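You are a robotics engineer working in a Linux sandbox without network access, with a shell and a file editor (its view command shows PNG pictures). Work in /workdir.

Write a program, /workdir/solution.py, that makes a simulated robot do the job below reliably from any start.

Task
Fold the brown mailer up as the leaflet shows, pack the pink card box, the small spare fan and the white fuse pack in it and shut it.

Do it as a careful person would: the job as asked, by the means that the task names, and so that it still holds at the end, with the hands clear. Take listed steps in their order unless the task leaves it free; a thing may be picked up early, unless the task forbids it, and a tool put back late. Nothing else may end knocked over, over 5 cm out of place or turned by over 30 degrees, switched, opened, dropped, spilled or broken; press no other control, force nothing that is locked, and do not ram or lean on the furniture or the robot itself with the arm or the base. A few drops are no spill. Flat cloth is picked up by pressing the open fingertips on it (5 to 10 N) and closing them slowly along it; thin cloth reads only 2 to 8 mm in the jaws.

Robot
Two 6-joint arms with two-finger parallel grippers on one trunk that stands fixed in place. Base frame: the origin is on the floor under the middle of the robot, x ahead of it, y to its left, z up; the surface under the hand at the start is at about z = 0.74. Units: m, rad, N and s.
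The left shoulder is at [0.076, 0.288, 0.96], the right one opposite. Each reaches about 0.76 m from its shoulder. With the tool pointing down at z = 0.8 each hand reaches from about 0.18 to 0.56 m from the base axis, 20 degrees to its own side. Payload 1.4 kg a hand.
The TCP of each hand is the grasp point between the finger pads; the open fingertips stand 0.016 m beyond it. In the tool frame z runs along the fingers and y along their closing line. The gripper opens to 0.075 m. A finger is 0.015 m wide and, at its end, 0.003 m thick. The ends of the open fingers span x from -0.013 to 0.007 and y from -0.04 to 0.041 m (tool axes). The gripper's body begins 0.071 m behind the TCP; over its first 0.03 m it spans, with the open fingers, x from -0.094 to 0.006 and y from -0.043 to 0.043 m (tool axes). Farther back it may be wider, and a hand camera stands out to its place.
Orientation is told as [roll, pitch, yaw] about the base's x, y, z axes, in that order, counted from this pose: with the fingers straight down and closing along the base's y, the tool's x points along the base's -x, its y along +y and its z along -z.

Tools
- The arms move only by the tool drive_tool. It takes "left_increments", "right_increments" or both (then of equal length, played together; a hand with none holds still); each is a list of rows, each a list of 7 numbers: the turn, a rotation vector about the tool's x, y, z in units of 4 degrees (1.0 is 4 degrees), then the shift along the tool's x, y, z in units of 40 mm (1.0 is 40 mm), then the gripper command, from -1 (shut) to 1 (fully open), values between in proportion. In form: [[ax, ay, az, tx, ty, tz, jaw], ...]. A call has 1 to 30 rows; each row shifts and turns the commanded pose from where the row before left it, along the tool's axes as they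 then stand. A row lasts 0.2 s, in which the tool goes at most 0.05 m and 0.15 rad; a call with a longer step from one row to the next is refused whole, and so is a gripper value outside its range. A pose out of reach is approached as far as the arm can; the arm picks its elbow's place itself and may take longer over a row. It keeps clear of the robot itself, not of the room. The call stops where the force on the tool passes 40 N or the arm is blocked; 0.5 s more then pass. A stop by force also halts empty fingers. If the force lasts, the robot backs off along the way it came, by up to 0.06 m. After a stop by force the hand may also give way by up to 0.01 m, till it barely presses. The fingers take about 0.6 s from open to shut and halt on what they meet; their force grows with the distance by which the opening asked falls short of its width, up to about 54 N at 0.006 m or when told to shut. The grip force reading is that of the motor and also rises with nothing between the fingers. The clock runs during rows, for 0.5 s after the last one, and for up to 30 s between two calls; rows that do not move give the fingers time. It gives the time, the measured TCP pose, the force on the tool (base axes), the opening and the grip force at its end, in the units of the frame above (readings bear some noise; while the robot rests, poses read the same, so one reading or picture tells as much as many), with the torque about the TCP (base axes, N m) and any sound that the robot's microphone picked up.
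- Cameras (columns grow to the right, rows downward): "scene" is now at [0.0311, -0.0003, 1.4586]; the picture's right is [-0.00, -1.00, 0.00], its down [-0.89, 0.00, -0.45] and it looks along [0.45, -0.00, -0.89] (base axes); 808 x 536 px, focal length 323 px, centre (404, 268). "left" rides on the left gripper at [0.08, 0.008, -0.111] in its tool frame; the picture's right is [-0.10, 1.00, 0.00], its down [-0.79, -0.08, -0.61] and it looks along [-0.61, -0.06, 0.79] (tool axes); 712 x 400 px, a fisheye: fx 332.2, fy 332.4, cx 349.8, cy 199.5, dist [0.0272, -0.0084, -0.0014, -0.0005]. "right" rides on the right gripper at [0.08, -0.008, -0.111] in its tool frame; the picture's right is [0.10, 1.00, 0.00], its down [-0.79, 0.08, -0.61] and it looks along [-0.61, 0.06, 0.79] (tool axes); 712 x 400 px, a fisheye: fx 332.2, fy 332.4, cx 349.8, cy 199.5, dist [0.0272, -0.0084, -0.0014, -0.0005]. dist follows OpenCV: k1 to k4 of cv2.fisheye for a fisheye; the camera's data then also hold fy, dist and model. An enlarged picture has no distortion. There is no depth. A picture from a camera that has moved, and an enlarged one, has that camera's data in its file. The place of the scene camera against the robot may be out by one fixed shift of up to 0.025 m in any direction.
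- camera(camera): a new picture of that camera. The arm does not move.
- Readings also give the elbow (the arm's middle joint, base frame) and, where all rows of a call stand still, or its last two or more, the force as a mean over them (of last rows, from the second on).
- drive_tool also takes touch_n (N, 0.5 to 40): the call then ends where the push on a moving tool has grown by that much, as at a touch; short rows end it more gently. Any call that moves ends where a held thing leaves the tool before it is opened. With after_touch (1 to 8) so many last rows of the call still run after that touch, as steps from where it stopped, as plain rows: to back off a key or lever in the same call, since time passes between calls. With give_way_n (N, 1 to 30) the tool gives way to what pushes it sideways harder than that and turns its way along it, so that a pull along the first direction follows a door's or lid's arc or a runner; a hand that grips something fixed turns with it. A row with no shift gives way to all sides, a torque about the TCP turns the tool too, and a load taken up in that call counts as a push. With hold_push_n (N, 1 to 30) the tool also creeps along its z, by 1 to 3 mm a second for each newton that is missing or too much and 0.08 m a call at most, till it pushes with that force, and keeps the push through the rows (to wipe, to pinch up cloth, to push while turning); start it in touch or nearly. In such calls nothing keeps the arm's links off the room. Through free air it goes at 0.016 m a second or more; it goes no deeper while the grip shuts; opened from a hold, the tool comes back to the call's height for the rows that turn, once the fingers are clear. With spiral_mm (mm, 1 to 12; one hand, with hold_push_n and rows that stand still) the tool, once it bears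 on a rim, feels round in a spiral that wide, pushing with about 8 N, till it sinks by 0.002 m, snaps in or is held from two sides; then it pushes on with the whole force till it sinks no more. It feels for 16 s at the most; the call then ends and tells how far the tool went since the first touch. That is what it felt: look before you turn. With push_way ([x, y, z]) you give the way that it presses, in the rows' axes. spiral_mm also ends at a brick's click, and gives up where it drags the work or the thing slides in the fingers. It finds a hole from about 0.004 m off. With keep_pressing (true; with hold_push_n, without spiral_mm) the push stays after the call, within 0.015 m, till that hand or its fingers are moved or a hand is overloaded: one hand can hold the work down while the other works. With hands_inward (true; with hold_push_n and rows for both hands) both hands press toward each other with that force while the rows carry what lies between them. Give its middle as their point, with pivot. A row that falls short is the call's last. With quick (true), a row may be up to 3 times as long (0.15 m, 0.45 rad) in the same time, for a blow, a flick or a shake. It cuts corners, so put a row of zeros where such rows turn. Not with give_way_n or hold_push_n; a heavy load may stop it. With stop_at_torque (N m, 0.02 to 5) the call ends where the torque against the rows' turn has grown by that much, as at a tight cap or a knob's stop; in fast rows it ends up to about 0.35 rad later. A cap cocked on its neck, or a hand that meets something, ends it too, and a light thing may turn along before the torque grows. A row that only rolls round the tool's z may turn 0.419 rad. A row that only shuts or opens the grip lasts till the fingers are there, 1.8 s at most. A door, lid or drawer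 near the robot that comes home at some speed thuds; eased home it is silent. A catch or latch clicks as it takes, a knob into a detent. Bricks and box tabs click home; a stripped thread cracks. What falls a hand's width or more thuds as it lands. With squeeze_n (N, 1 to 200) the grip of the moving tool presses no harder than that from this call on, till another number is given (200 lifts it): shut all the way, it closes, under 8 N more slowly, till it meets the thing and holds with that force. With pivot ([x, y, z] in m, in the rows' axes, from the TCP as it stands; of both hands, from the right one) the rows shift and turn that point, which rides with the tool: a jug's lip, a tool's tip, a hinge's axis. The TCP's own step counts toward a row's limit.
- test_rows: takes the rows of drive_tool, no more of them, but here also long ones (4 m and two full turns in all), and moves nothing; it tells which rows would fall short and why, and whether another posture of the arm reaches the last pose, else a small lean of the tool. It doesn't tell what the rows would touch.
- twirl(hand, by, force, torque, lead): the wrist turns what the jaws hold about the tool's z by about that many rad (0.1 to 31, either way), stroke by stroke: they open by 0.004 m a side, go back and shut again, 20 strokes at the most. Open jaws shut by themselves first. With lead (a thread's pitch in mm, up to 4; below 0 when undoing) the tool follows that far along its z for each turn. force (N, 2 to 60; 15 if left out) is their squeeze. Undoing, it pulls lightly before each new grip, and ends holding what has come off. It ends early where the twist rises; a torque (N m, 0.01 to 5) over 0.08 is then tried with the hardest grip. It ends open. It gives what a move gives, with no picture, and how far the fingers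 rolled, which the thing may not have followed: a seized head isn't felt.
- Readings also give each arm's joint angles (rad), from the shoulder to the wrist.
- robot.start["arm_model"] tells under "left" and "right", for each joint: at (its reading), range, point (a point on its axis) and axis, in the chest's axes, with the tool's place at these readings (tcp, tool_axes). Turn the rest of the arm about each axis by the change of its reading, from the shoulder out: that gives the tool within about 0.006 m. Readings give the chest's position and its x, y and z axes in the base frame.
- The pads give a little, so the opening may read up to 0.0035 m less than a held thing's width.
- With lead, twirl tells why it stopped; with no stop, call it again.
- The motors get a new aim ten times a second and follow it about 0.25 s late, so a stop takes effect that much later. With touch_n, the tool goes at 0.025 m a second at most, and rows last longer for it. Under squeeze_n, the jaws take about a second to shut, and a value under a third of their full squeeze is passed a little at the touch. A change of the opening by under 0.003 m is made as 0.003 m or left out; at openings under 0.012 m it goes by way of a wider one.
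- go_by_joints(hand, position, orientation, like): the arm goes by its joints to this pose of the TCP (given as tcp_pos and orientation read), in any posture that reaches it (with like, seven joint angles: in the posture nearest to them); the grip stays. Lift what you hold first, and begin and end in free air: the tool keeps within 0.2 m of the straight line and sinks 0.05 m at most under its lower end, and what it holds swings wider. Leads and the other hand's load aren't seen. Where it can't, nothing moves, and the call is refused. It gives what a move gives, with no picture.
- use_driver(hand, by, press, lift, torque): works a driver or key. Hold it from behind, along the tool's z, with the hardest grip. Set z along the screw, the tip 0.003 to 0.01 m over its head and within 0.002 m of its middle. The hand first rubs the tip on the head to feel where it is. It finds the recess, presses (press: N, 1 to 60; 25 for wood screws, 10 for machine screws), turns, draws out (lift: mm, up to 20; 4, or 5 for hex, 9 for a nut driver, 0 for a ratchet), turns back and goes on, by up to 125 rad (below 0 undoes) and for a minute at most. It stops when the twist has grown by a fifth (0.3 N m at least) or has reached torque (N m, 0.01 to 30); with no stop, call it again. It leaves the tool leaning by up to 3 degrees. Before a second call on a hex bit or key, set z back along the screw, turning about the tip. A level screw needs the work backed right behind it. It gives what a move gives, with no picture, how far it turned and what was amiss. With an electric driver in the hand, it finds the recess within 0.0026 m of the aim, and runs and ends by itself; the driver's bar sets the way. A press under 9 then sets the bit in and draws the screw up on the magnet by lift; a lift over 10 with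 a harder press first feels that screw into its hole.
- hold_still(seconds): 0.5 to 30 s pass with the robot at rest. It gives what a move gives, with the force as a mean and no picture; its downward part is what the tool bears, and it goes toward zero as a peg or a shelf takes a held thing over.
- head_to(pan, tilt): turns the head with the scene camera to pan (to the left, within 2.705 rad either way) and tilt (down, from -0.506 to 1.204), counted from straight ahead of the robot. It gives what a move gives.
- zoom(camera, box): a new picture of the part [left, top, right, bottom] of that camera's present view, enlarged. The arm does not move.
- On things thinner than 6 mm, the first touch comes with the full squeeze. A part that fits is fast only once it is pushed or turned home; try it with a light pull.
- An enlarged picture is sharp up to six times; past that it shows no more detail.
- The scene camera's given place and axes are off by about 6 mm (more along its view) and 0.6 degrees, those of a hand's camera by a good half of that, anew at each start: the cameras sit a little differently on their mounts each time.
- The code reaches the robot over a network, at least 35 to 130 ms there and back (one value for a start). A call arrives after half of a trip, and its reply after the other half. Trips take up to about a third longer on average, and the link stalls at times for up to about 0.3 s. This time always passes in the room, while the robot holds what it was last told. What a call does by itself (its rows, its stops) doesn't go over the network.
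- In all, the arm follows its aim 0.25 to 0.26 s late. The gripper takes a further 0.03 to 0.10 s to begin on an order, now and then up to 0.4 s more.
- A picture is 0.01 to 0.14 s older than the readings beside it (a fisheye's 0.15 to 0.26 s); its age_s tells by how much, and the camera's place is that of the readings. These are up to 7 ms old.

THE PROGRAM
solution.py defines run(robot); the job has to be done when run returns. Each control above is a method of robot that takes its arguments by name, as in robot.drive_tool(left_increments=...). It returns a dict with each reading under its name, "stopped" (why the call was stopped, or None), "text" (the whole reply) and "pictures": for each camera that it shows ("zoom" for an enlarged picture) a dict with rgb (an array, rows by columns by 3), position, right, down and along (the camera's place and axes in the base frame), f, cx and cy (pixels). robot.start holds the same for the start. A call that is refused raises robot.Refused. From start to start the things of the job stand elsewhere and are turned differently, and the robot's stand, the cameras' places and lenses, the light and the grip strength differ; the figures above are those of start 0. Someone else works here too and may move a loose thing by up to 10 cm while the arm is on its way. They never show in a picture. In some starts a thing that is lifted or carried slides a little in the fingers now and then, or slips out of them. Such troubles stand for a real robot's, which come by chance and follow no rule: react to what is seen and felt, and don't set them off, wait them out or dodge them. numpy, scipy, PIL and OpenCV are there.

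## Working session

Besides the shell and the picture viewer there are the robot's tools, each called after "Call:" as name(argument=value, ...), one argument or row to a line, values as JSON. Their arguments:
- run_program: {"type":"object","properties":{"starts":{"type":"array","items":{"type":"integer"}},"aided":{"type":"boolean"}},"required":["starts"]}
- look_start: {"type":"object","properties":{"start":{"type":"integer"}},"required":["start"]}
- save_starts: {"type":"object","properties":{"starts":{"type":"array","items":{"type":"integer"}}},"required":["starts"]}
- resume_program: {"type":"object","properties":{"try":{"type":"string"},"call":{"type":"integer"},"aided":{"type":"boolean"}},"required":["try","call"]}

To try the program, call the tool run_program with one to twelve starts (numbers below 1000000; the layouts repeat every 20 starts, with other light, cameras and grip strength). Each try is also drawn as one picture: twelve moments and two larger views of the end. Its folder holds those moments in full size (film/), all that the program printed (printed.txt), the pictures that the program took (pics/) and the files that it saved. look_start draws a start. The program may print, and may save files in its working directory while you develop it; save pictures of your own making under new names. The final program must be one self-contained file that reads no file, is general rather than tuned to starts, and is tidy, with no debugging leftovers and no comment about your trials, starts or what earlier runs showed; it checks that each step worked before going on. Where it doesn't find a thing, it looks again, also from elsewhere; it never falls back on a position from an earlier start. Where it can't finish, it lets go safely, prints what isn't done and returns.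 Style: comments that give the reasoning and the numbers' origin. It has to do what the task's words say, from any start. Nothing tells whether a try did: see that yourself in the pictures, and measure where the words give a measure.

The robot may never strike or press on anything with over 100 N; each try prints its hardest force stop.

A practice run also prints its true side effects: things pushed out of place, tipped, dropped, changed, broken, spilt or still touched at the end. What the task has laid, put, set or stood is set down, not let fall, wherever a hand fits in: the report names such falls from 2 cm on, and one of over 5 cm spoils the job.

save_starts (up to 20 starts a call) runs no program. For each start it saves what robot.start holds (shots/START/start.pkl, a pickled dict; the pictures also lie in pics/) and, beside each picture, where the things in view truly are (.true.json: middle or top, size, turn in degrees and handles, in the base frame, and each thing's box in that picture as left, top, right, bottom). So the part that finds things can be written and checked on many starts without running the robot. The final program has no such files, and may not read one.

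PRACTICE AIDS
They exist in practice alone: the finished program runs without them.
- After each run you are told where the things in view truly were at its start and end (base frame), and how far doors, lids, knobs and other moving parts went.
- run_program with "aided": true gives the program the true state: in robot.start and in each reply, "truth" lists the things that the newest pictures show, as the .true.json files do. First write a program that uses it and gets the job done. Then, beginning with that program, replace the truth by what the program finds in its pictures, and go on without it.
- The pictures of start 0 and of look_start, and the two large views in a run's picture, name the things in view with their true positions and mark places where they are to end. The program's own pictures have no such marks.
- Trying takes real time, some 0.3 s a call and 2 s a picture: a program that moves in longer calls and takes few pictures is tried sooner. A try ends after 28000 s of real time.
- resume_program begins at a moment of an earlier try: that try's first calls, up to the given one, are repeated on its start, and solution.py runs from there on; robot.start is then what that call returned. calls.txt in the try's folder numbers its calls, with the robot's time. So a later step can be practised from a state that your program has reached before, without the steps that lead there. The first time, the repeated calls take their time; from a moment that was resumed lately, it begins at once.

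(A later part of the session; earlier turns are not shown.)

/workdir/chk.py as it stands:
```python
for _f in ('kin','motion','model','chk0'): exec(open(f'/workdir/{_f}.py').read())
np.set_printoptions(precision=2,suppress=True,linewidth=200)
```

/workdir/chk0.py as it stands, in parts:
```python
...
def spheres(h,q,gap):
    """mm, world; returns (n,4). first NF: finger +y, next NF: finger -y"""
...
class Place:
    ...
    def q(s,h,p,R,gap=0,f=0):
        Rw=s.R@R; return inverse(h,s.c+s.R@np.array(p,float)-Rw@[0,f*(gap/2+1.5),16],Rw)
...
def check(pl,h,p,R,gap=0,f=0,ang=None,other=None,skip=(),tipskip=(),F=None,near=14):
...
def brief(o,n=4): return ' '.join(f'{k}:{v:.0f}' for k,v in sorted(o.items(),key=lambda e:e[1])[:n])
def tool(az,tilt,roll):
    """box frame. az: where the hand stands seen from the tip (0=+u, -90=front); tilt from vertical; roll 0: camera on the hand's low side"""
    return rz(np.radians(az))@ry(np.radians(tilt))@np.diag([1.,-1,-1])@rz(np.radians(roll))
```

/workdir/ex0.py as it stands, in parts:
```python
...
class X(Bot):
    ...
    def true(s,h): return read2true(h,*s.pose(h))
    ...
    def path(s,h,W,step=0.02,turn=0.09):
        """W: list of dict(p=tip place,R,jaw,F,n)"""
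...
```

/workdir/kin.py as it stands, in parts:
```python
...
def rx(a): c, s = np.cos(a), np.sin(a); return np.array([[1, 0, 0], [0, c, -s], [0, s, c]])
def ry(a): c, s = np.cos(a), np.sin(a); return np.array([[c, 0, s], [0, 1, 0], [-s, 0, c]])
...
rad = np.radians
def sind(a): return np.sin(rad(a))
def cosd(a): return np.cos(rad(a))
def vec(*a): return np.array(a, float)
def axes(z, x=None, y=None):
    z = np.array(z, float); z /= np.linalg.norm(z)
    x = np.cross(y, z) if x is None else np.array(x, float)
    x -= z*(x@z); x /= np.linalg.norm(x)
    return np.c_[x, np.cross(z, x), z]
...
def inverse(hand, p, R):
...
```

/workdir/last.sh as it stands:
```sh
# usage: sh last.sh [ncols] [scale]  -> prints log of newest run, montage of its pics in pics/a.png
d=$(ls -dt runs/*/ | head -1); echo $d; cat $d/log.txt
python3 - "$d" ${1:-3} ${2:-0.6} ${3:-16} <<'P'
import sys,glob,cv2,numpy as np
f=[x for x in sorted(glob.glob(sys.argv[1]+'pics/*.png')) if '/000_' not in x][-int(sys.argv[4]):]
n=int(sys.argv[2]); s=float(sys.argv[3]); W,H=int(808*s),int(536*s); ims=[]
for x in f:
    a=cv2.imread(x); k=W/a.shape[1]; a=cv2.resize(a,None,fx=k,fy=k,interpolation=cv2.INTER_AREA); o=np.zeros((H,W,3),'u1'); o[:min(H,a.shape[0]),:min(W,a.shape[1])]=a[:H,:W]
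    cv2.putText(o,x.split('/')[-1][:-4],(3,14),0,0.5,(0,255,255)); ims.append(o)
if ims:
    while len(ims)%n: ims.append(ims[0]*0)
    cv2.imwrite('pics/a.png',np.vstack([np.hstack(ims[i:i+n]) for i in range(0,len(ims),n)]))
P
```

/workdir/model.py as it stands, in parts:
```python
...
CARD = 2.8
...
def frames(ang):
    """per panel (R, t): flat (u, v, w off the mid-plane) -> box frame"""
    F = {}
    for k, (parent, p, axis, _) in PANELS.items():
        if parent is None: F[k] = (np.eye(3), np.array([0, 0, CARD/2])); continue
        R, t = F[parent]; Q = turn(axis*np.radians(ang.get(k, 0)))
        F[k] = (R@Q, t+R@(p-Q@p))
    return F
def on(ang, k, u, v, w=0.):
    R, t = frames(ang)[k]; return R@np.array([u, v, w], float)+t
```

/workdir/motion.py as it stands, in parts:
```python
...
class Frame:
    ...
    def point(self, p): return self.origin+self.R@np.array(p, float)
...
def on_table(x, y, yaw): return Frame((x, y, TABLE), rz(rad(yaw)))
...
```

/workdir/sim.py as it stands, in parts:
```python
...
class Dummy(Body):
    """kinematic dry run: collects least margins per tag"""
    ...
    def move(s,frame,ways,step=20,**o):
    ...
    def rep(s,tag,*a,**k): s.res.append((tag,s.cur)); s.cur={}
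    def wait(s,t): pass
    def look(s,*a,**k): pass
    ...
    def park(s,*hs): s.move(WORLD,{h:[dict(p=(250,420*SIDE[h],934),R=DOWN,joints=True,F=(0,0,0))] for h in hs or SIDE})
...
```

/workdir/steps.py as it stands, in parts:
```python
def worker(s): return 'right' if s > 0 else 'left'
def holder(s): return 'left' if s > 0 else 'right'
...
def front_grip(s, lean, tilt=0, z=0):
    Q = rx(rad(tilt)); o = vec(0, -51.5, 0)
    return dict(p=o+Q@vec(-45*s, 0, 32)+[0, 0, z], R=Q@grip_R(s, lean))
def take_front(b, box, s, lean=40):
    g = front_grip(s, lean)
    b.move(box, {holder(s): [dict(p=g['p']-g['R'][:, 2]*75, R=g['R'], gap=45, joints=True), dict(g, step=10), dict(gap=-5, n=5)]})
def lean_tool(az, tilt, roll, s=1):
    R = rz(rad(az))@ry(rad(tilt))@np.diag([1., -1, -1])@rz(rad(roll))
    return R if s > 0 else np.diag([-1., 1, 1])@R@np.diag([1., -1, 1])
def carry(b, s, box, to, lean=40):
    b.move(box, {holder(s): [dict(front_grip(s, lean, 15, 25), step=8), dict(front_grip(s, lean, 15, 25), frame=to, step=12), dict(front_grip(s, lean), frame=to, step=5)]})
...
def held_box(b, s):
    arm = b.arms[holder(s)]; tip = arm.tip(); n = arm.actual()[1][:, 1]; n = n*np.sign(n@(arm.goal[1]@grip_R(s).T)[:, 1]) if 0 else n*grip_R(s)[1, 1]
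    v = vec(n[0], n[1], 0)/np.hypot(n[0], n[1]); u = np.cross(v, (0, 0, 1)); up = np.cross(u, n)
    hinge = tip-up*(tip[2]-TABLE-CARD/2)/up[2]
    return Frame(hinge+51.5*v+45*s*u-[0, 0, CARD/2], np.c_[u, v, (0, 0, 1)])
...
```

```bash
cd /workdir; sh last.sh 2 1 2 >/dev/null; ls runs/032*/film runs/032*/pics; cat runs/032*/calls.txt | head -50; python3 -c "
import json
for t in json.load(open('shots/7/pics/000_scene.true.json')) if __import__('os').path.exists('shots/7/pics/000_scene.true.json') else []: print(t)
" | head -30; ls shots/7 shots/7/pics
```

```text
runs/032_start7/film:
00_0s.png
01_20s.png
02_34s.png
03_51s.png
04_65s.png
05_79s.png
06_85s.png
07_97s.png
08_110s.png
09_123s.png
10_142s.png
11_152s.png

runs/032_start7/pics:
000_left.json
000_left.png
000_right.json
000_right.png
000_scene.json
000_scene.png
002_zoom.json
002_zoom.png
054_zoom.json
054_zoom.png
061_zoom.json
061_zoom.png
1 2.5 s drive_tool
2 2.6 s zoom
3 9.3 s drive_tool
4 13.3 s drive_tool
5 19.9 s drive_tool
6 20.9 s drive_tool
7 27.5 s drive_tool
8 34.1 s drive_tool
9 40.7 s drive_tool
10 51.3 s hold_still
11 56.7 s drive_tool
12 60.1 s drive_tool
13 64.5 s drive_tool
14 69.5 s drive_tool
15 73.1 s drive_tool
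16 79.2 s drive_tool
17 84.6 s drive_tool
18 91.1 s hold_still
19 94.1 s drive_tool
20 97.3 s drive_tool
21 100.7 s drive_tool
22 103.7 s drive_tool
23 107.9 s drive_tool
24 109.5 s drive_tool
25 116.3 s drive_tool
26 118.5 s drive_tool
27 120.7 s drive_tool
28 122.9 s drive_tool
29 124.9 s drive_tool
30 126.1 s drive_tool
31 127.3 s drive_tool
32 128.5 s drive_tool
33 129.5 s drive_tool
34 130.5 s drive_tool
35 131.5 s drive_tool
36 131.5 s zoom
37 142.1 s hold_still
38 145.7 s drive_tool
39 148.7 s drive_tool
40 152.3 s drive_tool
41 152.4 s zoom
time_s
things
shots/7:
pics
start.pkl

shots/7/pics:
000_left.json
000_left.png
000_left.true.json
000_right.json
000_right.png
000_right.true.json
000_scene.json
000_scene.png
000_scene.true.json
```

View /workdir/runs/032_start7/film.png

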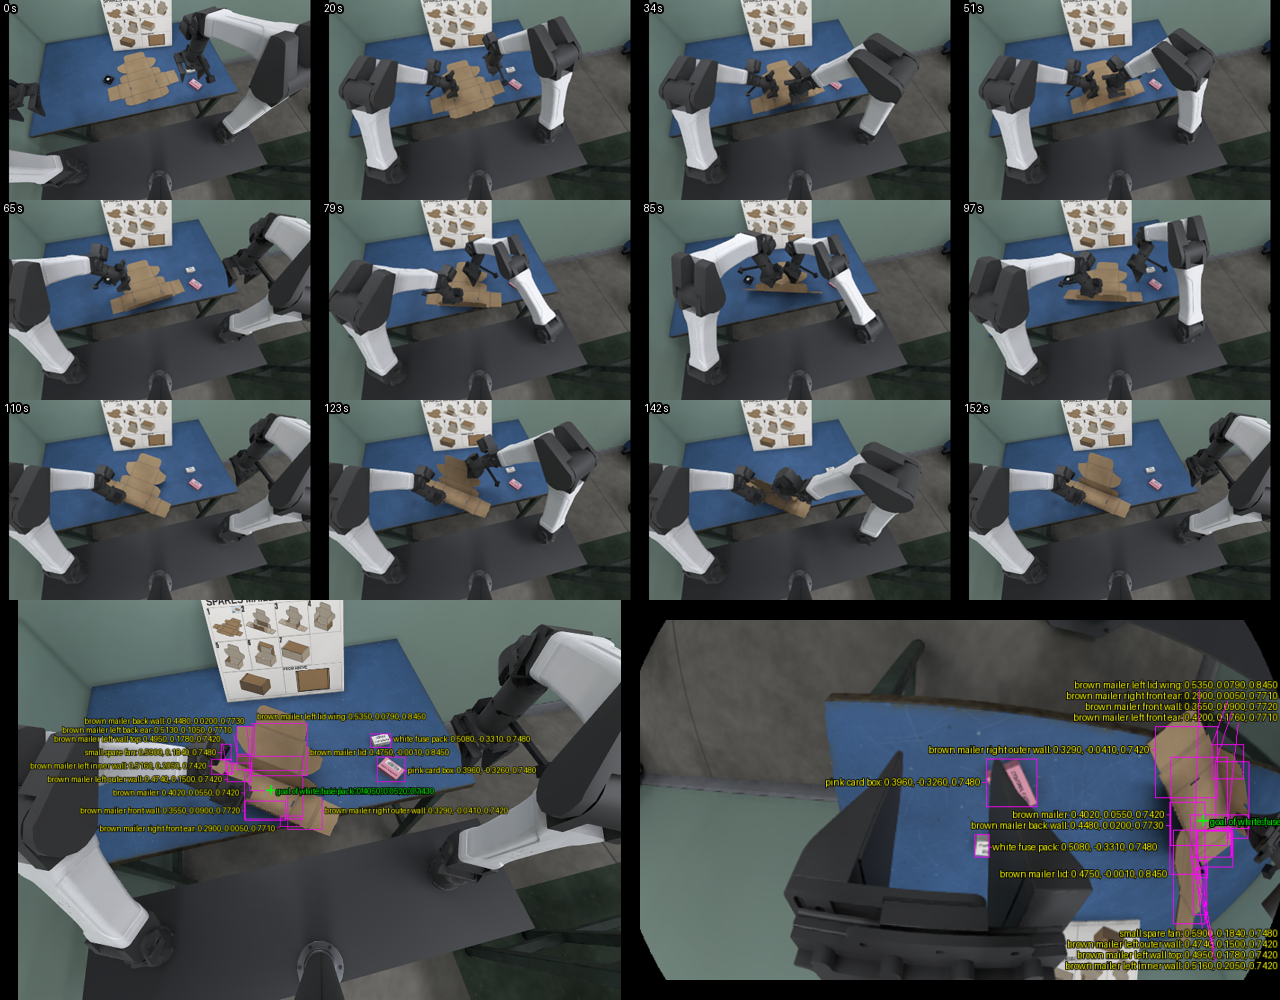

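```bash
cd /workdir; cat vis0.py | head -70; python3 - <<'E'
import json
for s in range(20):
    T=json.load(open(f'shots/{s}/pics/000_scene.true.json'))['things']
    d={t['name']:t for t in T}
    o=f'{s:2d} '
    for n in ('brown mailer','small spare fan','pink card box','white fuse pack'):
        t=d.get(n); o+= f"({t['centre'][0]*1000:4.0f},{t['centre'][1]*1000:4.0f},{t['yaw']:4.0f}) " if t else '       -        '
    print(o)
E
```

```text
from scipy.ndimage import map_coordinates
def project(pic, P):
    d=np.asarray(P)-pic['position']; x=d@pic['right']; y=d@pic['down']; z=d@pic['along']
    if 'dist' in pic:
        r=np.hypot(x,y)+1e-12; t=np.arctan2(r,z); k=pic['dist']; t2=t*t
        s=t*(1+t2*(k[0]+t2*(k[1]+t2*(k[2]+t2*k[3]))))/r
        return np.stack([pic['cx']+pic['f']*x*s, pic['cy']+pic['fy']*y*s],-1)
    z=np.maximum(z,1e-3)
    return np.stack([pic['cx']+pic['f']*x/z, pic['cy']+pic['f']*y/z],-1)
def half_outline():
    a=np.radians(np.linspace(90,0,6)); notch=np.c_[11*np.cos(a),-115+11*np.sin(a)]
    b=np.radians(np.linspace(0,90,6)); corner=np.c_[53+20*np.cos(b),250.5+20*np.sin(b)]
    return np.vstack([notch,[[86,-115],[86,-113],[109.5,-111.3],[133.2,-97],[133.2,-59],[129.7,-55.2],[110,-54.8],[110,-53.3],[152.6,-53.3],[152.6,-49],[220.3,-46.3],[220.3,46.3],[152.6,49],[152.6,53.3],[110,53.3],[110,54.8],[129.7,55.2],[133.2,59],[133.2,97],[109.5,111.3],[86,113],[86,115],[78,115],[78,117.5],[89,119.3],[99.5,124],[116,139],[131.7,160.5],[131.7,190],[78,208],[78,215.3],[73,215.3]],corner,[[0,270.5]]])/1000
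def outline():
    h=half_outline(); return np.vstack([h,(h*[-1,1])[::-1][1:-1]])
def outline_samples(ds=0.004):
    o=outline(); P=[];T=[]
    for a,b in zip(o,np.roll(o,-1,0)):
        L=np.linalg.norm(b-a)
        if L<0.0033: continue
        n=max(1,int((L-0.003)/ds))
        for k in range(n):
            p=a+(b-a)*(k+0.5)/n
            if abs(abs(p[1])-0.054)<0.002 and abs(p[0])<0.136: continue
            if abs(p[0])>0.22 and abs(p[1])<0.013: continue
            P.append(p); T.append((b-a)/L)
    return np.array(P),np.array(T)
def brown(rgb):
    f=cv2.GaussianBlur(rgb.astype('f4'),(0,0),0.8); return f[...,0]-f[...,2]*0.8
def moved(pic,x):
    R=rv(x[3:]); q=dict(pic); q['position']=pic['position']+x[:3]
    for k in ('right','down','along'): q[k]=R@pic[k]
    return q
def edge_search(img,uv,nrm,rng):
    s=np.arange(-rng,rng+0.01,0.5); G=uv[:,None]+nrm[:,None]*s[None,:,None]
    v=map_coordinates(img,[G[...,1],G[...,0]],order=1,mode='nearest')
    g=v[:,:-4]-v[:,4:]; k=np.clip(g.argmax(1),1,g.shape[1]-2); i=np.arange(len(k))
    a,b,c=g[i,k-1],g[i,k],g[i,k+1]; off=np.clip(0.5*(a-c)/np.minimum(a-2*b+c,-1e-6),-1,1)
    return s[k+2]+0.5*off,b
def fit_camera(pic,P,T,ranges=(25,15,8,4,3,3),x=None,off=0.0):
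    img=brown(pic['rgb']); x=np.zeros(6) if x is None else x.copy(); H,W=img.shape
    for rng in ranges:
        c=moved(pic,x); uv=project(c,P); t=project(c,P+T*1e-3)-uv; t/=np.linalg.norm(t,axis=1)[:,None]; n=np.c_[-t[:,1],t[:,0]]
        ok=(uv[:,0]>4)&(uv[:,0]<W-4)&(uv[:,1]>4)&(uv[:,1]<H-4)
        d,g=edge_search(img,uv,n,rng); ok&=g>0.35*np.percentile(g[ok],80)
        J=np.stack([((project(moved(pic,x+1e-5*e),P)-uv)*n).sum(1)/1e-5 for e in np.eye(6)],1)
        dx=np.zeros(6)
        for it in range(8):
            r=d-J@dx; w=ok/(1+(r/(rng/(3+it)))**2)**2
            pr=np.diag([1/0.01**2]*3+[1/0.05**2]*3)*(rng/4)**2
            dx=np.linalg.solve(J.T@(J*w[:,None])+pr,J.T@(w*d)-pr@x)
        x+=dx
    inl=ok&(np.abs(r)<1)
    return x,inl.sum(),np.sqrt(np.mean(r[inl]**2))
def draw(pic,polys,col=(255,0,0),im=None):
    im=pic['rgb'].copy() if im is None else im
    for P in polys:
        Q=np.vstack([np.linspace(a,b,6) for a,b in zip(P,np.roll(P,-1,0))])
        cv2.polylines(im,[np.round(project(pic,Q)*16).astype('i4')],True,col,1,cv2.LINE_AA,4)
    return im
def place(o,c,yaw,z):
    R=np.array([[np.cos(yaw),-np.sin(yaw)],[np.sin(yaw),np.cos(yaw)]]); return np.c_[o@R.T+c,np.full(len(o),z)]
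 0 ( 323, -16, -94) ( 427, 310,-158) ( 430,-286, 121) ( 508,-228, 112) 
 1 ( 552, -88,  70) ( 401, 220, -72) ( 397,-379, -32)        -        
 2 ( 496,-114,-109) ( 450, 184,  99) ( 568,-359, 101) ( 490,-401,-113) 
 3 ( 374,  48,-145) ( 437, 296,-111) ( 598,-217, -46) ( 377,-276, 155) 
 4 ( 486, -54,-121) ( 439, 221, 102) ( 372,-320,  64) ( 474,-374,  49) 
 5 ( 531,   4,  63) ( 471, 259, -20) ( 449,-449,  75) ( 481,-349,  32) 
 6 ( 467,-125,-107) ( 424, 159,  -3) ( 669,-423,  92) ( 498,-367,-152) 
 7 ( 471, -17, -84) ( 555, 193,  56) ( 396,-326,  34) ( 508,-331,  91) 
 8 ( 384, -37, -81) ( 302, 217, -66) ( 515,-380, -46) ( 579,-209,   3) 
 9 ( 414,-111, -77) ( 421, 352,-177) ( 468,-408, 129) ( 573,-284,  74) 
10 ( 425, -63, -75) ( 388, 278, -22) ( 544,-311,  26) ( 400,-336, -26) 
11 ( 397, -76,-106) ( 408, 207, -53) ( 510,-309,  96) ( 453,-454,  42) 
12 ( 495,-156,  31) ( 351, 165, -77) ( 505,-424,  88) ( 404,-495,  62) 
13 ( 462, 120, -54) ( 424, 350,   7) ( 534,-304,-148) ( 563,-180,  31) 
14 ( 473,  36, -71) ( 485, 354, 115) ( 447,-193, -81) ( 530,-262,-170) 
15 ( 503, -23, 105) ( 427, 279,  68) ( 444,-353,-113) ( 409,-243,-173) 
16 ( 477,  15,-111) ( 490, 289, -99) ( 579,-493, -32) ( 424,-379,-107) 
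17 ( 467,   0,-180) ( 363, 191,  70) ( 389,-376,-175) ( 623,-276,-121) 
18 ( 443, -79, -79) ( 504, 238, 119) ( 512,-384,  74) ( 614,-256,  56) 
19 ( 425,  45, -94) ( 514, 412, -67) ( 346,-231, 136) ( 506,-248, 169) 
```

View /workdir/pics/all.png

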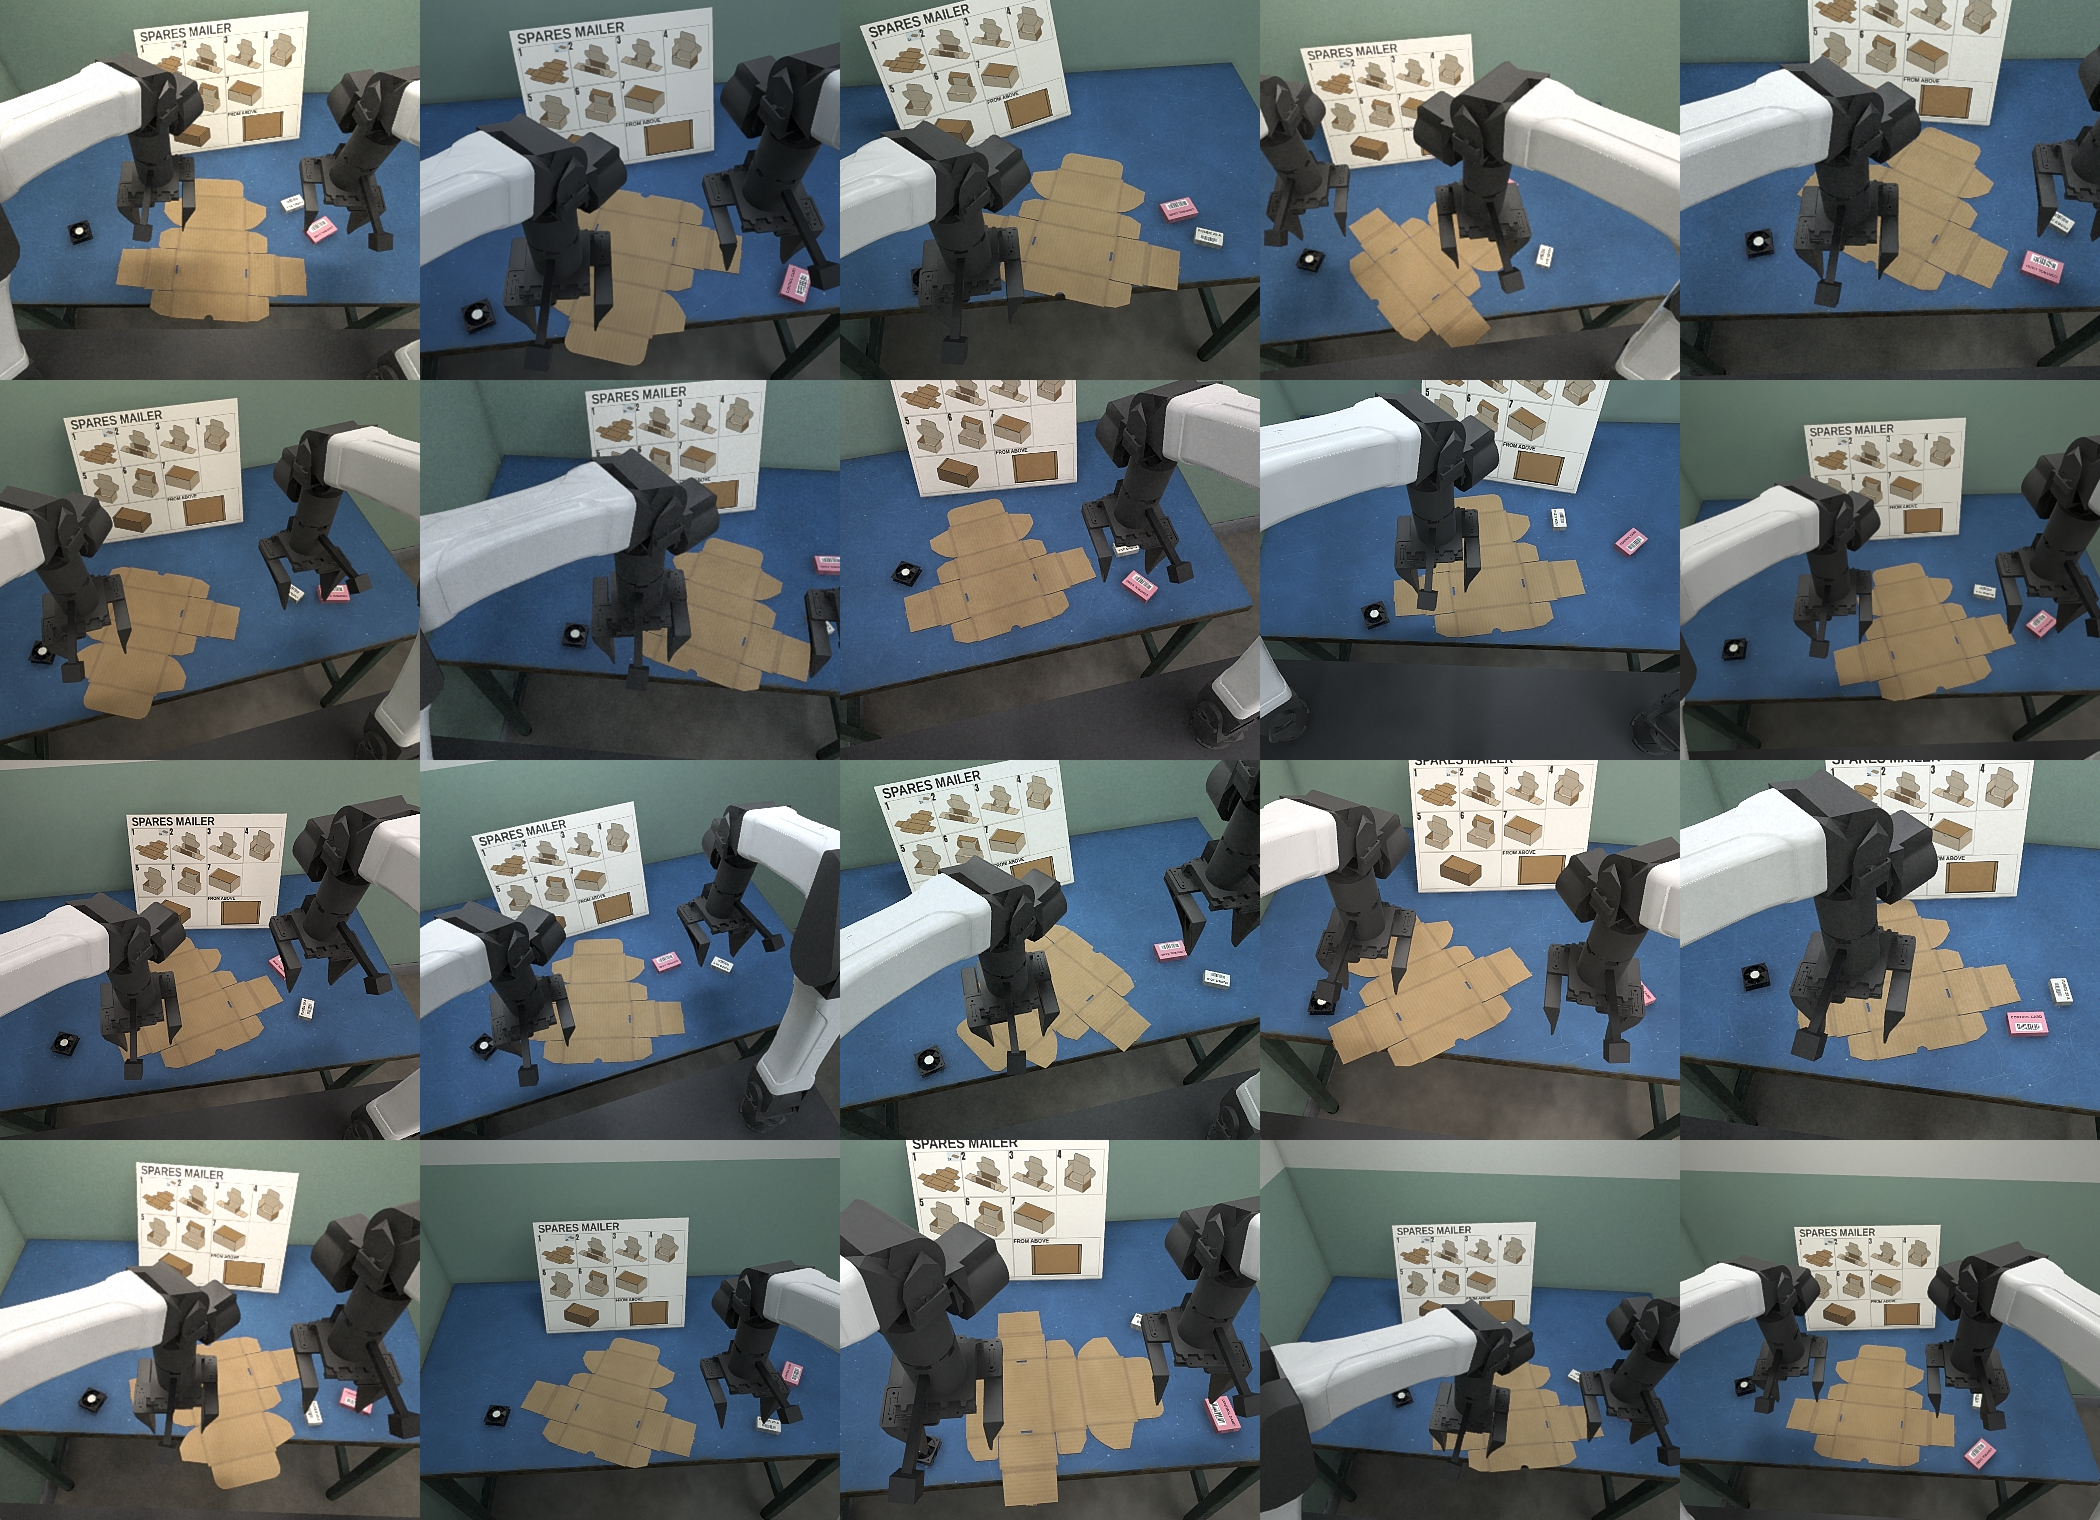

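```bash
cd /workdir; cat > d1.py <<'E'
from sim import *
from scipy.optimize import differential_evolution as de
import sys
def ear_tip(ang,name,a,r,z,R):
    A=dict(ang); A[name]=a; Q,t=frames(A)[name]; sv=-1 if name[0]=='f' else 1
    n=-Q[:,2]; off=6.3*abs(n@R[:,0])+3*abs(n@R[:,1])+1.4
    return Q@[85+r,sv*(51.5+z),0]+t+n*off
def ev(x,name,pl,lean,verbose=False):
    g=front_grip(1,lean,5); SH=spheres('left',pl.q('left',g['p'],g['R']),3)
    ang=dict(front=85,back=83,lid=-22); 
    if name=='bearR': ang['fearR']=92
    w=[]
    for a in (-12,0,30,60,90,120,140,160):
        k=[np.interp(a,(0,160),(x[i],x[i+3])) for i in range(3)]; R=tool(*k); p=ear_tip(ang,name,a,x[6],x[7],R)
        A=dict(ang); A[name]=max(a,0)
        o,S=check(pl,'right',p,R,0,0,A,SH,tipskip=(name,),near=16)
        if name in o: o[name]=o[name]*3+2
        for k2 in ('front','back','base'):
            if k2 in o and a>=140: o[k2]+=8
        if verbose: print(a,np.round(k),np.round(p),brief(o,5))
        w.append(min(o.values()))
    return -min(w)-0.05*np.mean(w)
if __name__=='__main__':
  for name in ('fearR','bearR'):
    for pose in ((450,30,-90),):
        pl=Place(*pose)
        r=de(ev,[(-80,60),(10,70),(-180,180)]*2+[(33,38),(20,28)],args=(name,pl,20),popsize=6,maxiter=22,seed=1,polish=False,tol=0,x0=[-30,50,-90,0,50,-90,35,24] if name[0]=='f' else [10,55,-90,-50,45,-90,35,24])
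        print(name,pose,np.round(r.x),r.fun); ev(r.x,name,pl,20,True)
E
python3 -c "
from sim import *
pl=Place(450,30,-90)
for roll in (90,-90,0): print(roll,pl.R@tool(0,50,roll)[:,0])
"; time python3 d1.py
```

```text
90 [-1. -0. -0.]
-90 [ 1.  0. -0.]
0 [ 0.   -0.64 -0.77]
fearR (450, 30, -90) [-58.  55.  76.  15.  52.  26.  36.  24.] -18.821180543955368
-12 [-58.  55.  76.] [118. -68.  24.] joint:19 outerR:23 stand:27 table:27 fearR:29
0 [-58.  55.  76.] [121. -60.  25.] fearR:18 joint:21 outerR:21 table:28 front:28
30 [-44.  55.  66.] [119. -41.  26.] outerR:19 fearR:24 front:27 table:29 joint:31
60 [-31.  54.  57.] [107. -25.  28.] outerR:20 fearR:26 front:27 base:28 table:31
90 [-17.  53.  48.] [ 89. -18.  28.] outerR:20 base:21 front:26 fearR:29 wingR:30
120 [-3. 53. 39.] [ 70. -21.  28.] wingR:20 base:20 front:22 outerR:24 fearR:30
140 [ 6. 52. 32.] [ 60. -28.  28.] fearR:25 front:25 wingR:26 base:27 innerR:28
160 [15. 52. 26.] [ 53. -37.  27.] wingR:18 front:18 fearR:19 innerR:25 base:26
bearR (450, 30, -90) [ -6.  67.  61. -16.  34. -54.  38.  26.] -12.255342981146656
-12 [-6. 67. 61.] [121.  70.  26.] bearR:12 table:15 outerR:21 wingR:24 joint:24
0 [-6. 67. 61.] [123.  63.  27.] bearR:12 table:16 outerR:19 joint:24 wingR:24
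30 [-8. 60. 39.] [121.  41.  29.] table:14 wingR:16 bearR:19 outerR:20 topR:29
60 [-10.  54.  17.] [109.  25.  31.] bearR:16 wingR:18 table:23 outerR:23 back:32
90 [-12.  48.  -4.] [91. 17. 32.] bearR:12 fearR:18 outerR:24 base:25 wingR:33
120 [-13.  42. -26.] [71. 19. 32.] fearR:12 bearR:21 base:24 outerR:27 back:30
140 [-15.  38. -40.] [59. 27. 31.] fearR:17 bearR:22 lid:24 wingR:24 hands:24
160 [-16.  34. -54.] [51. 36. 30.] hands:13 lid:15 bearR:15 wingR:17 back:19
real	0m55.388s
user	0m50.349s
sys	0m5.200s
```

```bash
cd /workdir; cat > opt.py <<'E'
import numpy as np
def es(f,x0,sig,iters=30,pop=14,seed=0,lo=None,hi=None):
    """small diagonal evolution strategy (minimises)"""
    g=np.random.default_rng(seed); x=np.array(x0,float); s=np.array(sig,float); best=(f(x),x.copy())
    for it in range(iters):
        X=x+s*g.standard_normal((pop,len(x)))
        if lo is not None: X=np.clip(X,lo,hi)
        y=np.array([f(a) for a in X]); k=np.argsort(y)[:pop//4+1]; w=np.log(len(k)+.5)-np.log(np.arange(1,len(k)+1)); w/=w.sum()
        if y[k[0]]<best[0]: best=(y[k[0]],X[k[0]].copy())
        s=0.8*s+0.2*np.sqrt(w@(X[k]-x)**2); x=w@X[k]
    y=f(x)
    return (x,y) if y<best[0]+0.5 else (best[1],best[0])
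E
cat > d2.py <<'E'
from d1 import *
from opt import es
for name,x0 in (('bearR',[10,55,90,-50,45,80,36,26]),('fearR',[-40,55,80,5,50,60,36,25])):
    pl=Place(450,30,-90)
    x,y=es(lambda x:ev(x,name,pl,20),x0,[10,6,15]*2+[1,1],lo=[-90,10,-180]*2+[33,20],hi=[60,70,180]*2+[37,27])
    print(name,np.round(x),y); ev(x,name,pl,20,True)
E
time python3 d2.py
```

```text
bearR [  6.  67.  64. -34.  68.  85.  37.  24.] -11.037768466936559
-12 [ 6. 67. 64.] [119.  70.  24.] table:15 joint:15 outerR:20 bearR:21 wingR:26
0 [ 6. 67. 64.] [122.  63.  25.] bearR:10 table:16 outerR:17 joint:21 wingR:24
30 [-2. 67. 68.] [121.  43.  27.] outerR:19 joint:22 table:23 bearR:24 wingR:24
60 [-9. 68. 72.] [109.  26.  29.] outerR:22 innerR:23 wingR:24 joint:25 table:26
90 [-17.  68.  76.] [89. 18. 30.] fearR:16 innerR:23 outerR:23 base:23 wingR:24
120 [-24.  68.  80.] [69. 21. 30.] fearR:11 back:19 wingR:20 innerR:21 topR:21
140 [-29.  68.  82.] [60. 27. 29.] fearR:10 wingR:17 outerR:19 topR:20 back:20
160 [-34.  68.  85.] [52. 37. 28.] bearR:11 fearR:11 back:12 wingR:15 outerR:18
fearR [-51.  52. 105.  15.  49.  19.  34.  26.] -19.023376730164635
-12 [-51.  52. 105.] [117. -68.  26.] joint:21 outerR:24 table:27 front:28 topR:32
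0 [-51.  52. 105.] [119. -60.  27.] fearR:19 outerR:21 joint:22 front:26 table:28
30 [-39.  52.  89.] [117. -42.  28.] outerR:23 fearR:24 front:26 topR:32 table:34
60 [-26.  51.  73.] [106. -27.  30.] outerR:23 front:25 fearR:29 base:29 table:34
90 [-14.  51.  56.] [ 89. -20.  30.] outerR:23 base:23 front:25 wingR:27 bearR:30
120 [-1. 50. 40.] [ 71. -23.  30.] wingR:19 front:21 base:22 outerR:25 fearR:29
140 [ 7. 50. 30.] [ 62. -29.  30.] fearR:24 front:25 wingR:27 base:29 outerR:30
160 [15. 49. 19.] [ 55. -38.  29.] fearR:18 front:18 wingR:28 base:29 innerR:31
real	0m21.544s
user	0m19.538s
sys	0m2.182s
```

```bash
cd /workdir; sed -i "s/if name=='bearR': ang\['fearR'\]=92/if name=='fearR': ang['bearR']=92/" d1.py; time python3 d2.py
```

```text
bearR [  8.  63.  50. -38.  66.  91.  37.  23.] -11.844155050266199
-12 [ 8. 63. 50.] [119.  70.  22.] table:11 joint:14 outerR:19 wingR:21 bearR:22
0 [ 8. 63. 50.] [122.  62.  23.] bearR:12 table:12 outerR:16 wingR:20 joint:20
30 [-1. 63. 58.] [121.  42.  26.] outerR:18 wingR:19 table:20 bearR:23 topR:25
60 [-9. 64. 66.] [108.  26.  28.] outerR:20 wingR:22 table:28 joint:29 base:29
90 [-18.  65.  73.] [89. 18. 29.] outerR:22 base:22 wingR:23 innerR:28 back:28
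120 [-26.  65.  81.] [69. 21. 28.] back:19 wingR:21 base:22 innerR:24 topR:24
140 [-32.  66.  86.] [60. 28. 28.] wingR:20 back:21 outerR:22 topR:22 innerR:23
160 [-38.  66.  91.] [52. 37. 26.] back:14 bearR:15 fearR:17 innerR:18 topR:19
fearR [-86.  53.  43.  18.  52.  14.  36.  27.] -18.17548376492026
-12 [-86.  53.  43.] [119. -67.  27.] joint:24 outerR:26 front:29 table:30 fearR:36
0 [-86.  53.  43.] [121. -60.  28.] fearR:21 outerR:22 joint:25 front:28 table:31
30 [-67.  53.  38.] [119. -41.  29.] outerR:21 fearR:23 joint:27 front:27 table:32
60 [-47.  53.  32.] [107. -26.  31.] outerR:22 fearR:24 front:26 base:29 table:31
90 [-28.  53.  27.] [ 90. -18.  31.] bearR:19 outerR:23 base:23 front:24 fearR:24
120 [-8. 53. 22.] [ 71. -21.  31.] bearR:17 front:21 base:23 fearR:23 outerR:26
140 [ 5. 53. 18.] [ 61. -28.  30.] bearR:20 fearR:22 innerR:24 front:26 table:27
160 [18. 52. 14.] [ 53. -37.  30.] fearR:19 bearR:19 front:19 wingR:20 innerR:23
real	0m21.252s
user	0m19.358s
sys	0m2.065s
```

```bash
cd /workdir; cat >> steps.py <<'E'
def mirror(s, p): return vec(s*p[0], p[1], p[2])
def press_down(b, s, lean, tilt=5):
    b.move(held_box(b, s), {holder(s): [dict(front_grip(s, lean, tilt), F=(0, 0, -12))]}); return held_box(b, s)
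EARS = {'bear': ((8, 62, 60), (-38, 62, 88)), 'fear': ((-50, 52, 60), (16, 51, 18))}
def fold_ear(b, s, box, ear, ang, top=155, hold=5):
    h = worker(s); sv = 1 if ear == 'bear' else -1
    def at(a, F=0):
        R = lean_tool(*[np.interp(a, (0, 160), k) for k in zip(*EARS[ear])])
        Q, t = frames({**ang, ear+'R': a})[ear+'R']; n = -Q[:, 2]
        p = Q@[85+35, sv*(51.5+25), 0]+t+n*(6.3*abs(n@R[:, 0])+3*abs(n@R[:, 1])+CARD/2)
        return dict(p=mirror(s, p), R=R if s > 0 else np.diag([-1., 1, 1])@R@np.diag([1., -1, 1]), F=mirror(s, -F*n), step=6)
    g = at(-18)
    b.move(box, {h: [dict(p=g['p']-60*g['R'][:, 2], R=g['R'], gap=0, joints=True), g]})
    b.move(box, {h: [at(a, 1) for a in np.linspace(0, top, 17)]}); b.rep(ear+' top', h, frame=box); b.wait(hold); b.rep('held')
    g = at(60)
    b.move(box, {h: [at(a) for a in np.linspace(top-10, 60, 8)]+[dict(by=-70*g['R'][:, 2]+[0, 0, 30])]}); b.rep(ear)
def side_tool(s, lean, pitch=22):
    return ry(rad(s*lean))@rx(rad(pitch))@axes((0, 0, -1), x=(0, -1, 0))
def roll_side(b, s, box, lean, r=37, low=31):
    h, H = worker(s), holder(s)
    def upper(outer, total): return on(dict(outerR=outer, topR=total/2, innerR=total/2), 'innerR', 158.1+r, 0, -2.9)
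    g = front_grip(s, lean, 25, 40); g['R'] = ry(rad(-12*s))@g['R']
    b.move(box, {H: [dict(g, F=(0, 0, 0), step=8)]}); b.rep('lifted')
    R = side_tool(s, 60); p = mirror(s, upper(20, 0))
    b.move(box, {h: [dict(p=p+[s*70, 0, 25], R=R, gap=0, f=s, joints=True), dict(p=p+[s*40, 0, 0]), dict(p=p, step=10)]})
    b.move(box, {H: [dict(front_grip(s, lean, 5), step=6), dict(F=(0, 0, -12))]}); box = held_box(b, s); b.rep('on finger', h, frame=box); b.look()
    b.move(box, {h: [dict(p=mirror(s, upper(a, 0)), f=s, gap=np.interp(a, (45, 90), (0, 70)), F=vec(-s*sind(a), 0, cosd(a)), step=8) for a in range(25, 91, 5)]}); b.rep('up'); b.look()
    def at(total):
        p = upper(90, total); d = p-[91.1, 0, low]; lean = np.degrees(np.arctan2(d[2], -d[0])); gap = np.hypot(d[0], d[2])-3
        lean = np.clip(lean, 0, 60) if total < 150 else np.clip(lean, 0, (180-total)/2)
        return dict(p=mirror(s, p), R=side_tool(s, lean), gap=min(gap, 70), f=s, F=(-2*s, 0, 0), step=6)
    for a0, a1 in ((10, 50), (60, 90), (100, 130), (140, 170)):
        b.move(box, {h: [at(a) for a in range(a0, a1+1, 10)]}); b.rep(f'roll {a1}', h, frame=box, f=s); b.look()
    b.move(box, {h: [dict(p=(s*85, 0, 28), R=side_tool(s, 0), gap=-5, f=0, F=(0, 0, 0), n=5)]}); b.wait(2); b.rep('pinched', h, frame=box)
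    b.move(box, {h: [dict(gap=40, n=5), dict(by=(0, -20, 75))]}); b.rep('side')
E
cat > d1.py <<'E'
from sim import *
b=Dummy(2); lean=20; P2=on_table(410,55,-127); P3=on_table(450,30,-90)
take_front(b,P2,1,lean); b.rep('x'); b.res=[]
carry(b,1,P2,P3,lean); box=press_down(b,1,lean); b.rep('P3'); ang=dict(front=85,back=78,lid=-22)
fold_ear(b,1,box,'bear',ang); fold_ear(b,1,box,'fear',ang); roll_side(b,1,box,lean); b.park('right'); b.rep('park')
print([(t,k,round(v)) for t,c in b.res for k,v in c.items() if v<15])
E
python3 d1.py
```

```text
[('P3', 'jl', 14), ('bear top', 'jr', -33), ('fear top', 'jr', 13), ('fear top', 'standr', 12), ('roll 170', 'hands', 15)]
```

```bash
cd /workdir; cat > d2.py <<'E'
from sim import *
P3=on_table(450,30,-90)
for k in ((8,62,60),(5,58,60),(0,58,70),(-5,60,60)):
  R=P3.R@lean_tool(*k)
  for d in (0,30,60): print(k,d,inverse('right',P3.point((118,73,25))-R[:,2]*(d+16),R))
E
python3 d2.py
```

```text
(8, 62, 60) 0 [ 0.13  1.42  0.6   1.13  0.49 -0.54]
(8, 62, 60) 30 [ 0.08  1.52  0.36  1.38  0.49 -0.65]
(8, 62, 60) 60 [ 0.03  1.55 -1.06  2.86  0.5  -0.75]
(5, 58, 60) 0 [ 0.14  1.28  0.85  0.92  0.56 -0.42]
(5, 58, 60) 30 [ 0.09  1.29  0.78  1.07  0.56 -0.51]
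(5, 58, 60) 60 [ 0.04  1.31  0.67  1.23  0.56 -0.61]
(0, 58, 70) 0 [ 0.13  1.2   1.06  0.68  0.57 -0.11]
(0, 58, 70) 30 [ 0.08  1.18  1.03  0.81  0.56 -0.2 ]
(0, 58, 70) 60 [ 0.03  1.17  0.98  0.95  0.56 -0.29]
(-5, 60, 60) 0 [ 0.13  1.09  1.29  0.41  0.56 -0.11]
(-5, 60, 60) 30 [ 0.07  1.06  1.29  0.53  0.55 -0.21]
(-5, 60, 60) 60 [ 0.02  1.03  1.26  0.66  0.53 -0.31]
```

```bash
cd /workdir; cat > d1.py <<'E'
from sim import *
lean=20
for pose in ((450,30,-105),(450,60,-115),(450,0,-105),(420,30,-105),(420,55,-127),(450,70,-127),(470,40,-110)):
    b=Dummy(3); P3=on_table(*pose); take_front(b,P3,1,lean); b.rep('x'); b.res=[]
    box=press_down(b,1,lean); b.rep('P3'); ang=dict(front=85,back=78,lid=-22)
    fold_ear(b,1,box,'bear',ang); fold_ear(b,1,box,'fear',ang); roll_side(b,1,box,lean); b.park('right'); b.rep('park')
    print(pose,[(t,k,round(v)) for t,c in b.res for k,v in c.items() if v<15])
E
python3 d1.py
```

```text
(450, 30, -105) [('fear top', 'jr', 8), ('fear top', 'standr', -20), ('roll 170', 'hands', 11), ('pinched', 'hands', 12), ('side', 'hands', 15)]
(450, 60, -115) [('fear top', 'standr', -20), ('fear', 'standr', 10), ('lifted', 'standr', 10), ('on finger', 'jr', 2), ('on finger', 'standr', -6), ('up', 'jr', 7), ('up', 'standr', 11)]
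(450, 0, -105) [('fear top', 'jr', 5), ('fear top', 'standr', -18), ('roll 170', 'hands', 11), ('pinched', 'hands', 12), ('side', 'hands', 15)]
(420, 30, -105) [('fear top', 'jr', 3), ('fear top', 'standr', -20), ('fear', 'standr', 14), ('lifted', 'standr', 14), ('roll 170', 'hands', 8), ('pinched', 'hands', 8), ('side', 'hands', 11)]
(420, 55, -127) [('P3', 'jl', 14), ('bear top', 'jl', 14), ('bear top', 'jr', 13), ('bear', 'jl', 14), ('bear', 'jr', 8), ('bear', 'standr', 2), ('fear top', 'jl', 14), ('fear top', 'jr', -8), ('fear top', 'standr', -31), ('fear', 'jl', 14), ('fear', 'standr', -20), ('lifted', 'jl', 8), ('lifted', 'standr', -20), ('on finger', 'jl', 8), ('on finger', 'jr', -75), ('on finger', 'standr', -25), ('up', 'jl', 14), ('up', 'jr', -22), ('up', 'standr', -20), ('roll 50', 'jl', 14), ('roll 90', 'jl', 14), ('roll 130', 'jl', 14), ('roll 170', 'jl', 14), ('pinched', 'jl', 14), ('side', 'jl', 14), ('side', 'hands', 13), ('park', 'jl', 14)]
(450, 70, -127) [('P3', 'jl', 10), ('bear top', 'jl', 10), ('bear', 'jl', 10), ('fear top', 'jl', 10), ('fear top', 'jr', 1), ('fear top', 'standr', -20), ('fear', 'jl', 10), ('fear', 'standr', -20), ('lifted', 'jl', 3), ('lifted', 'standr', -20), ('on finger', 'jl', 3), ('on finger', 'jr', -36), ('on finger', 'standr', -34), ('up', 'jl', 10), ('up', 'jr', -8), ('up', 'standr', -29), ('roll 50', 'jl', 10), ('roll 90', 'jl', 10), ('roll 130', 'jl', 10), ('roll 170', 'jl', 10), ('pinched', 'jl', 10), ('side', 'jl', 10), ('side', 'hands', 13), ('park', 'jl', 10)]
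(470, 40, -110) [('fear top', 'jr', 14), ('fear top', 'standr', -14), ('roll 170', 'hands', 15)]
```

```bash
cd /workdir; sed -i "s/EARS = .*/EARS = {'bear': ((6, 60, 60), (-36, 60, 88)), 'fear': ((-25, 48, 75), (16, 50, 25))}/" steps.py; sed -i 's/for pose in .*/for pose in ((450,30,-100),(430,30,-100),(410,30,-95),(465,30,-102)):/' d1.py; python3 d1.py
```

```text
(450, 30, -100) [('roll 170', 'hands', 11), ('pinched', 'hands', 12), ('side', 'hands', 15)]
(430, 30, -100) [('fear top', 'standr', 3), ('roll 170', 'hands', 9), ('pinched', 'hands', 10), ('side', 'hands', 12)]
(410, 30, -95) [('fear top', 'standr', -2), ('roll 170', 'hands', 8), ('pinched', 'hands', 8), ('side', 'hands', 11)]
(465, 30, -102) [('roll 170', 'hands', 13), ('pinched', 'hands', 14)]
```

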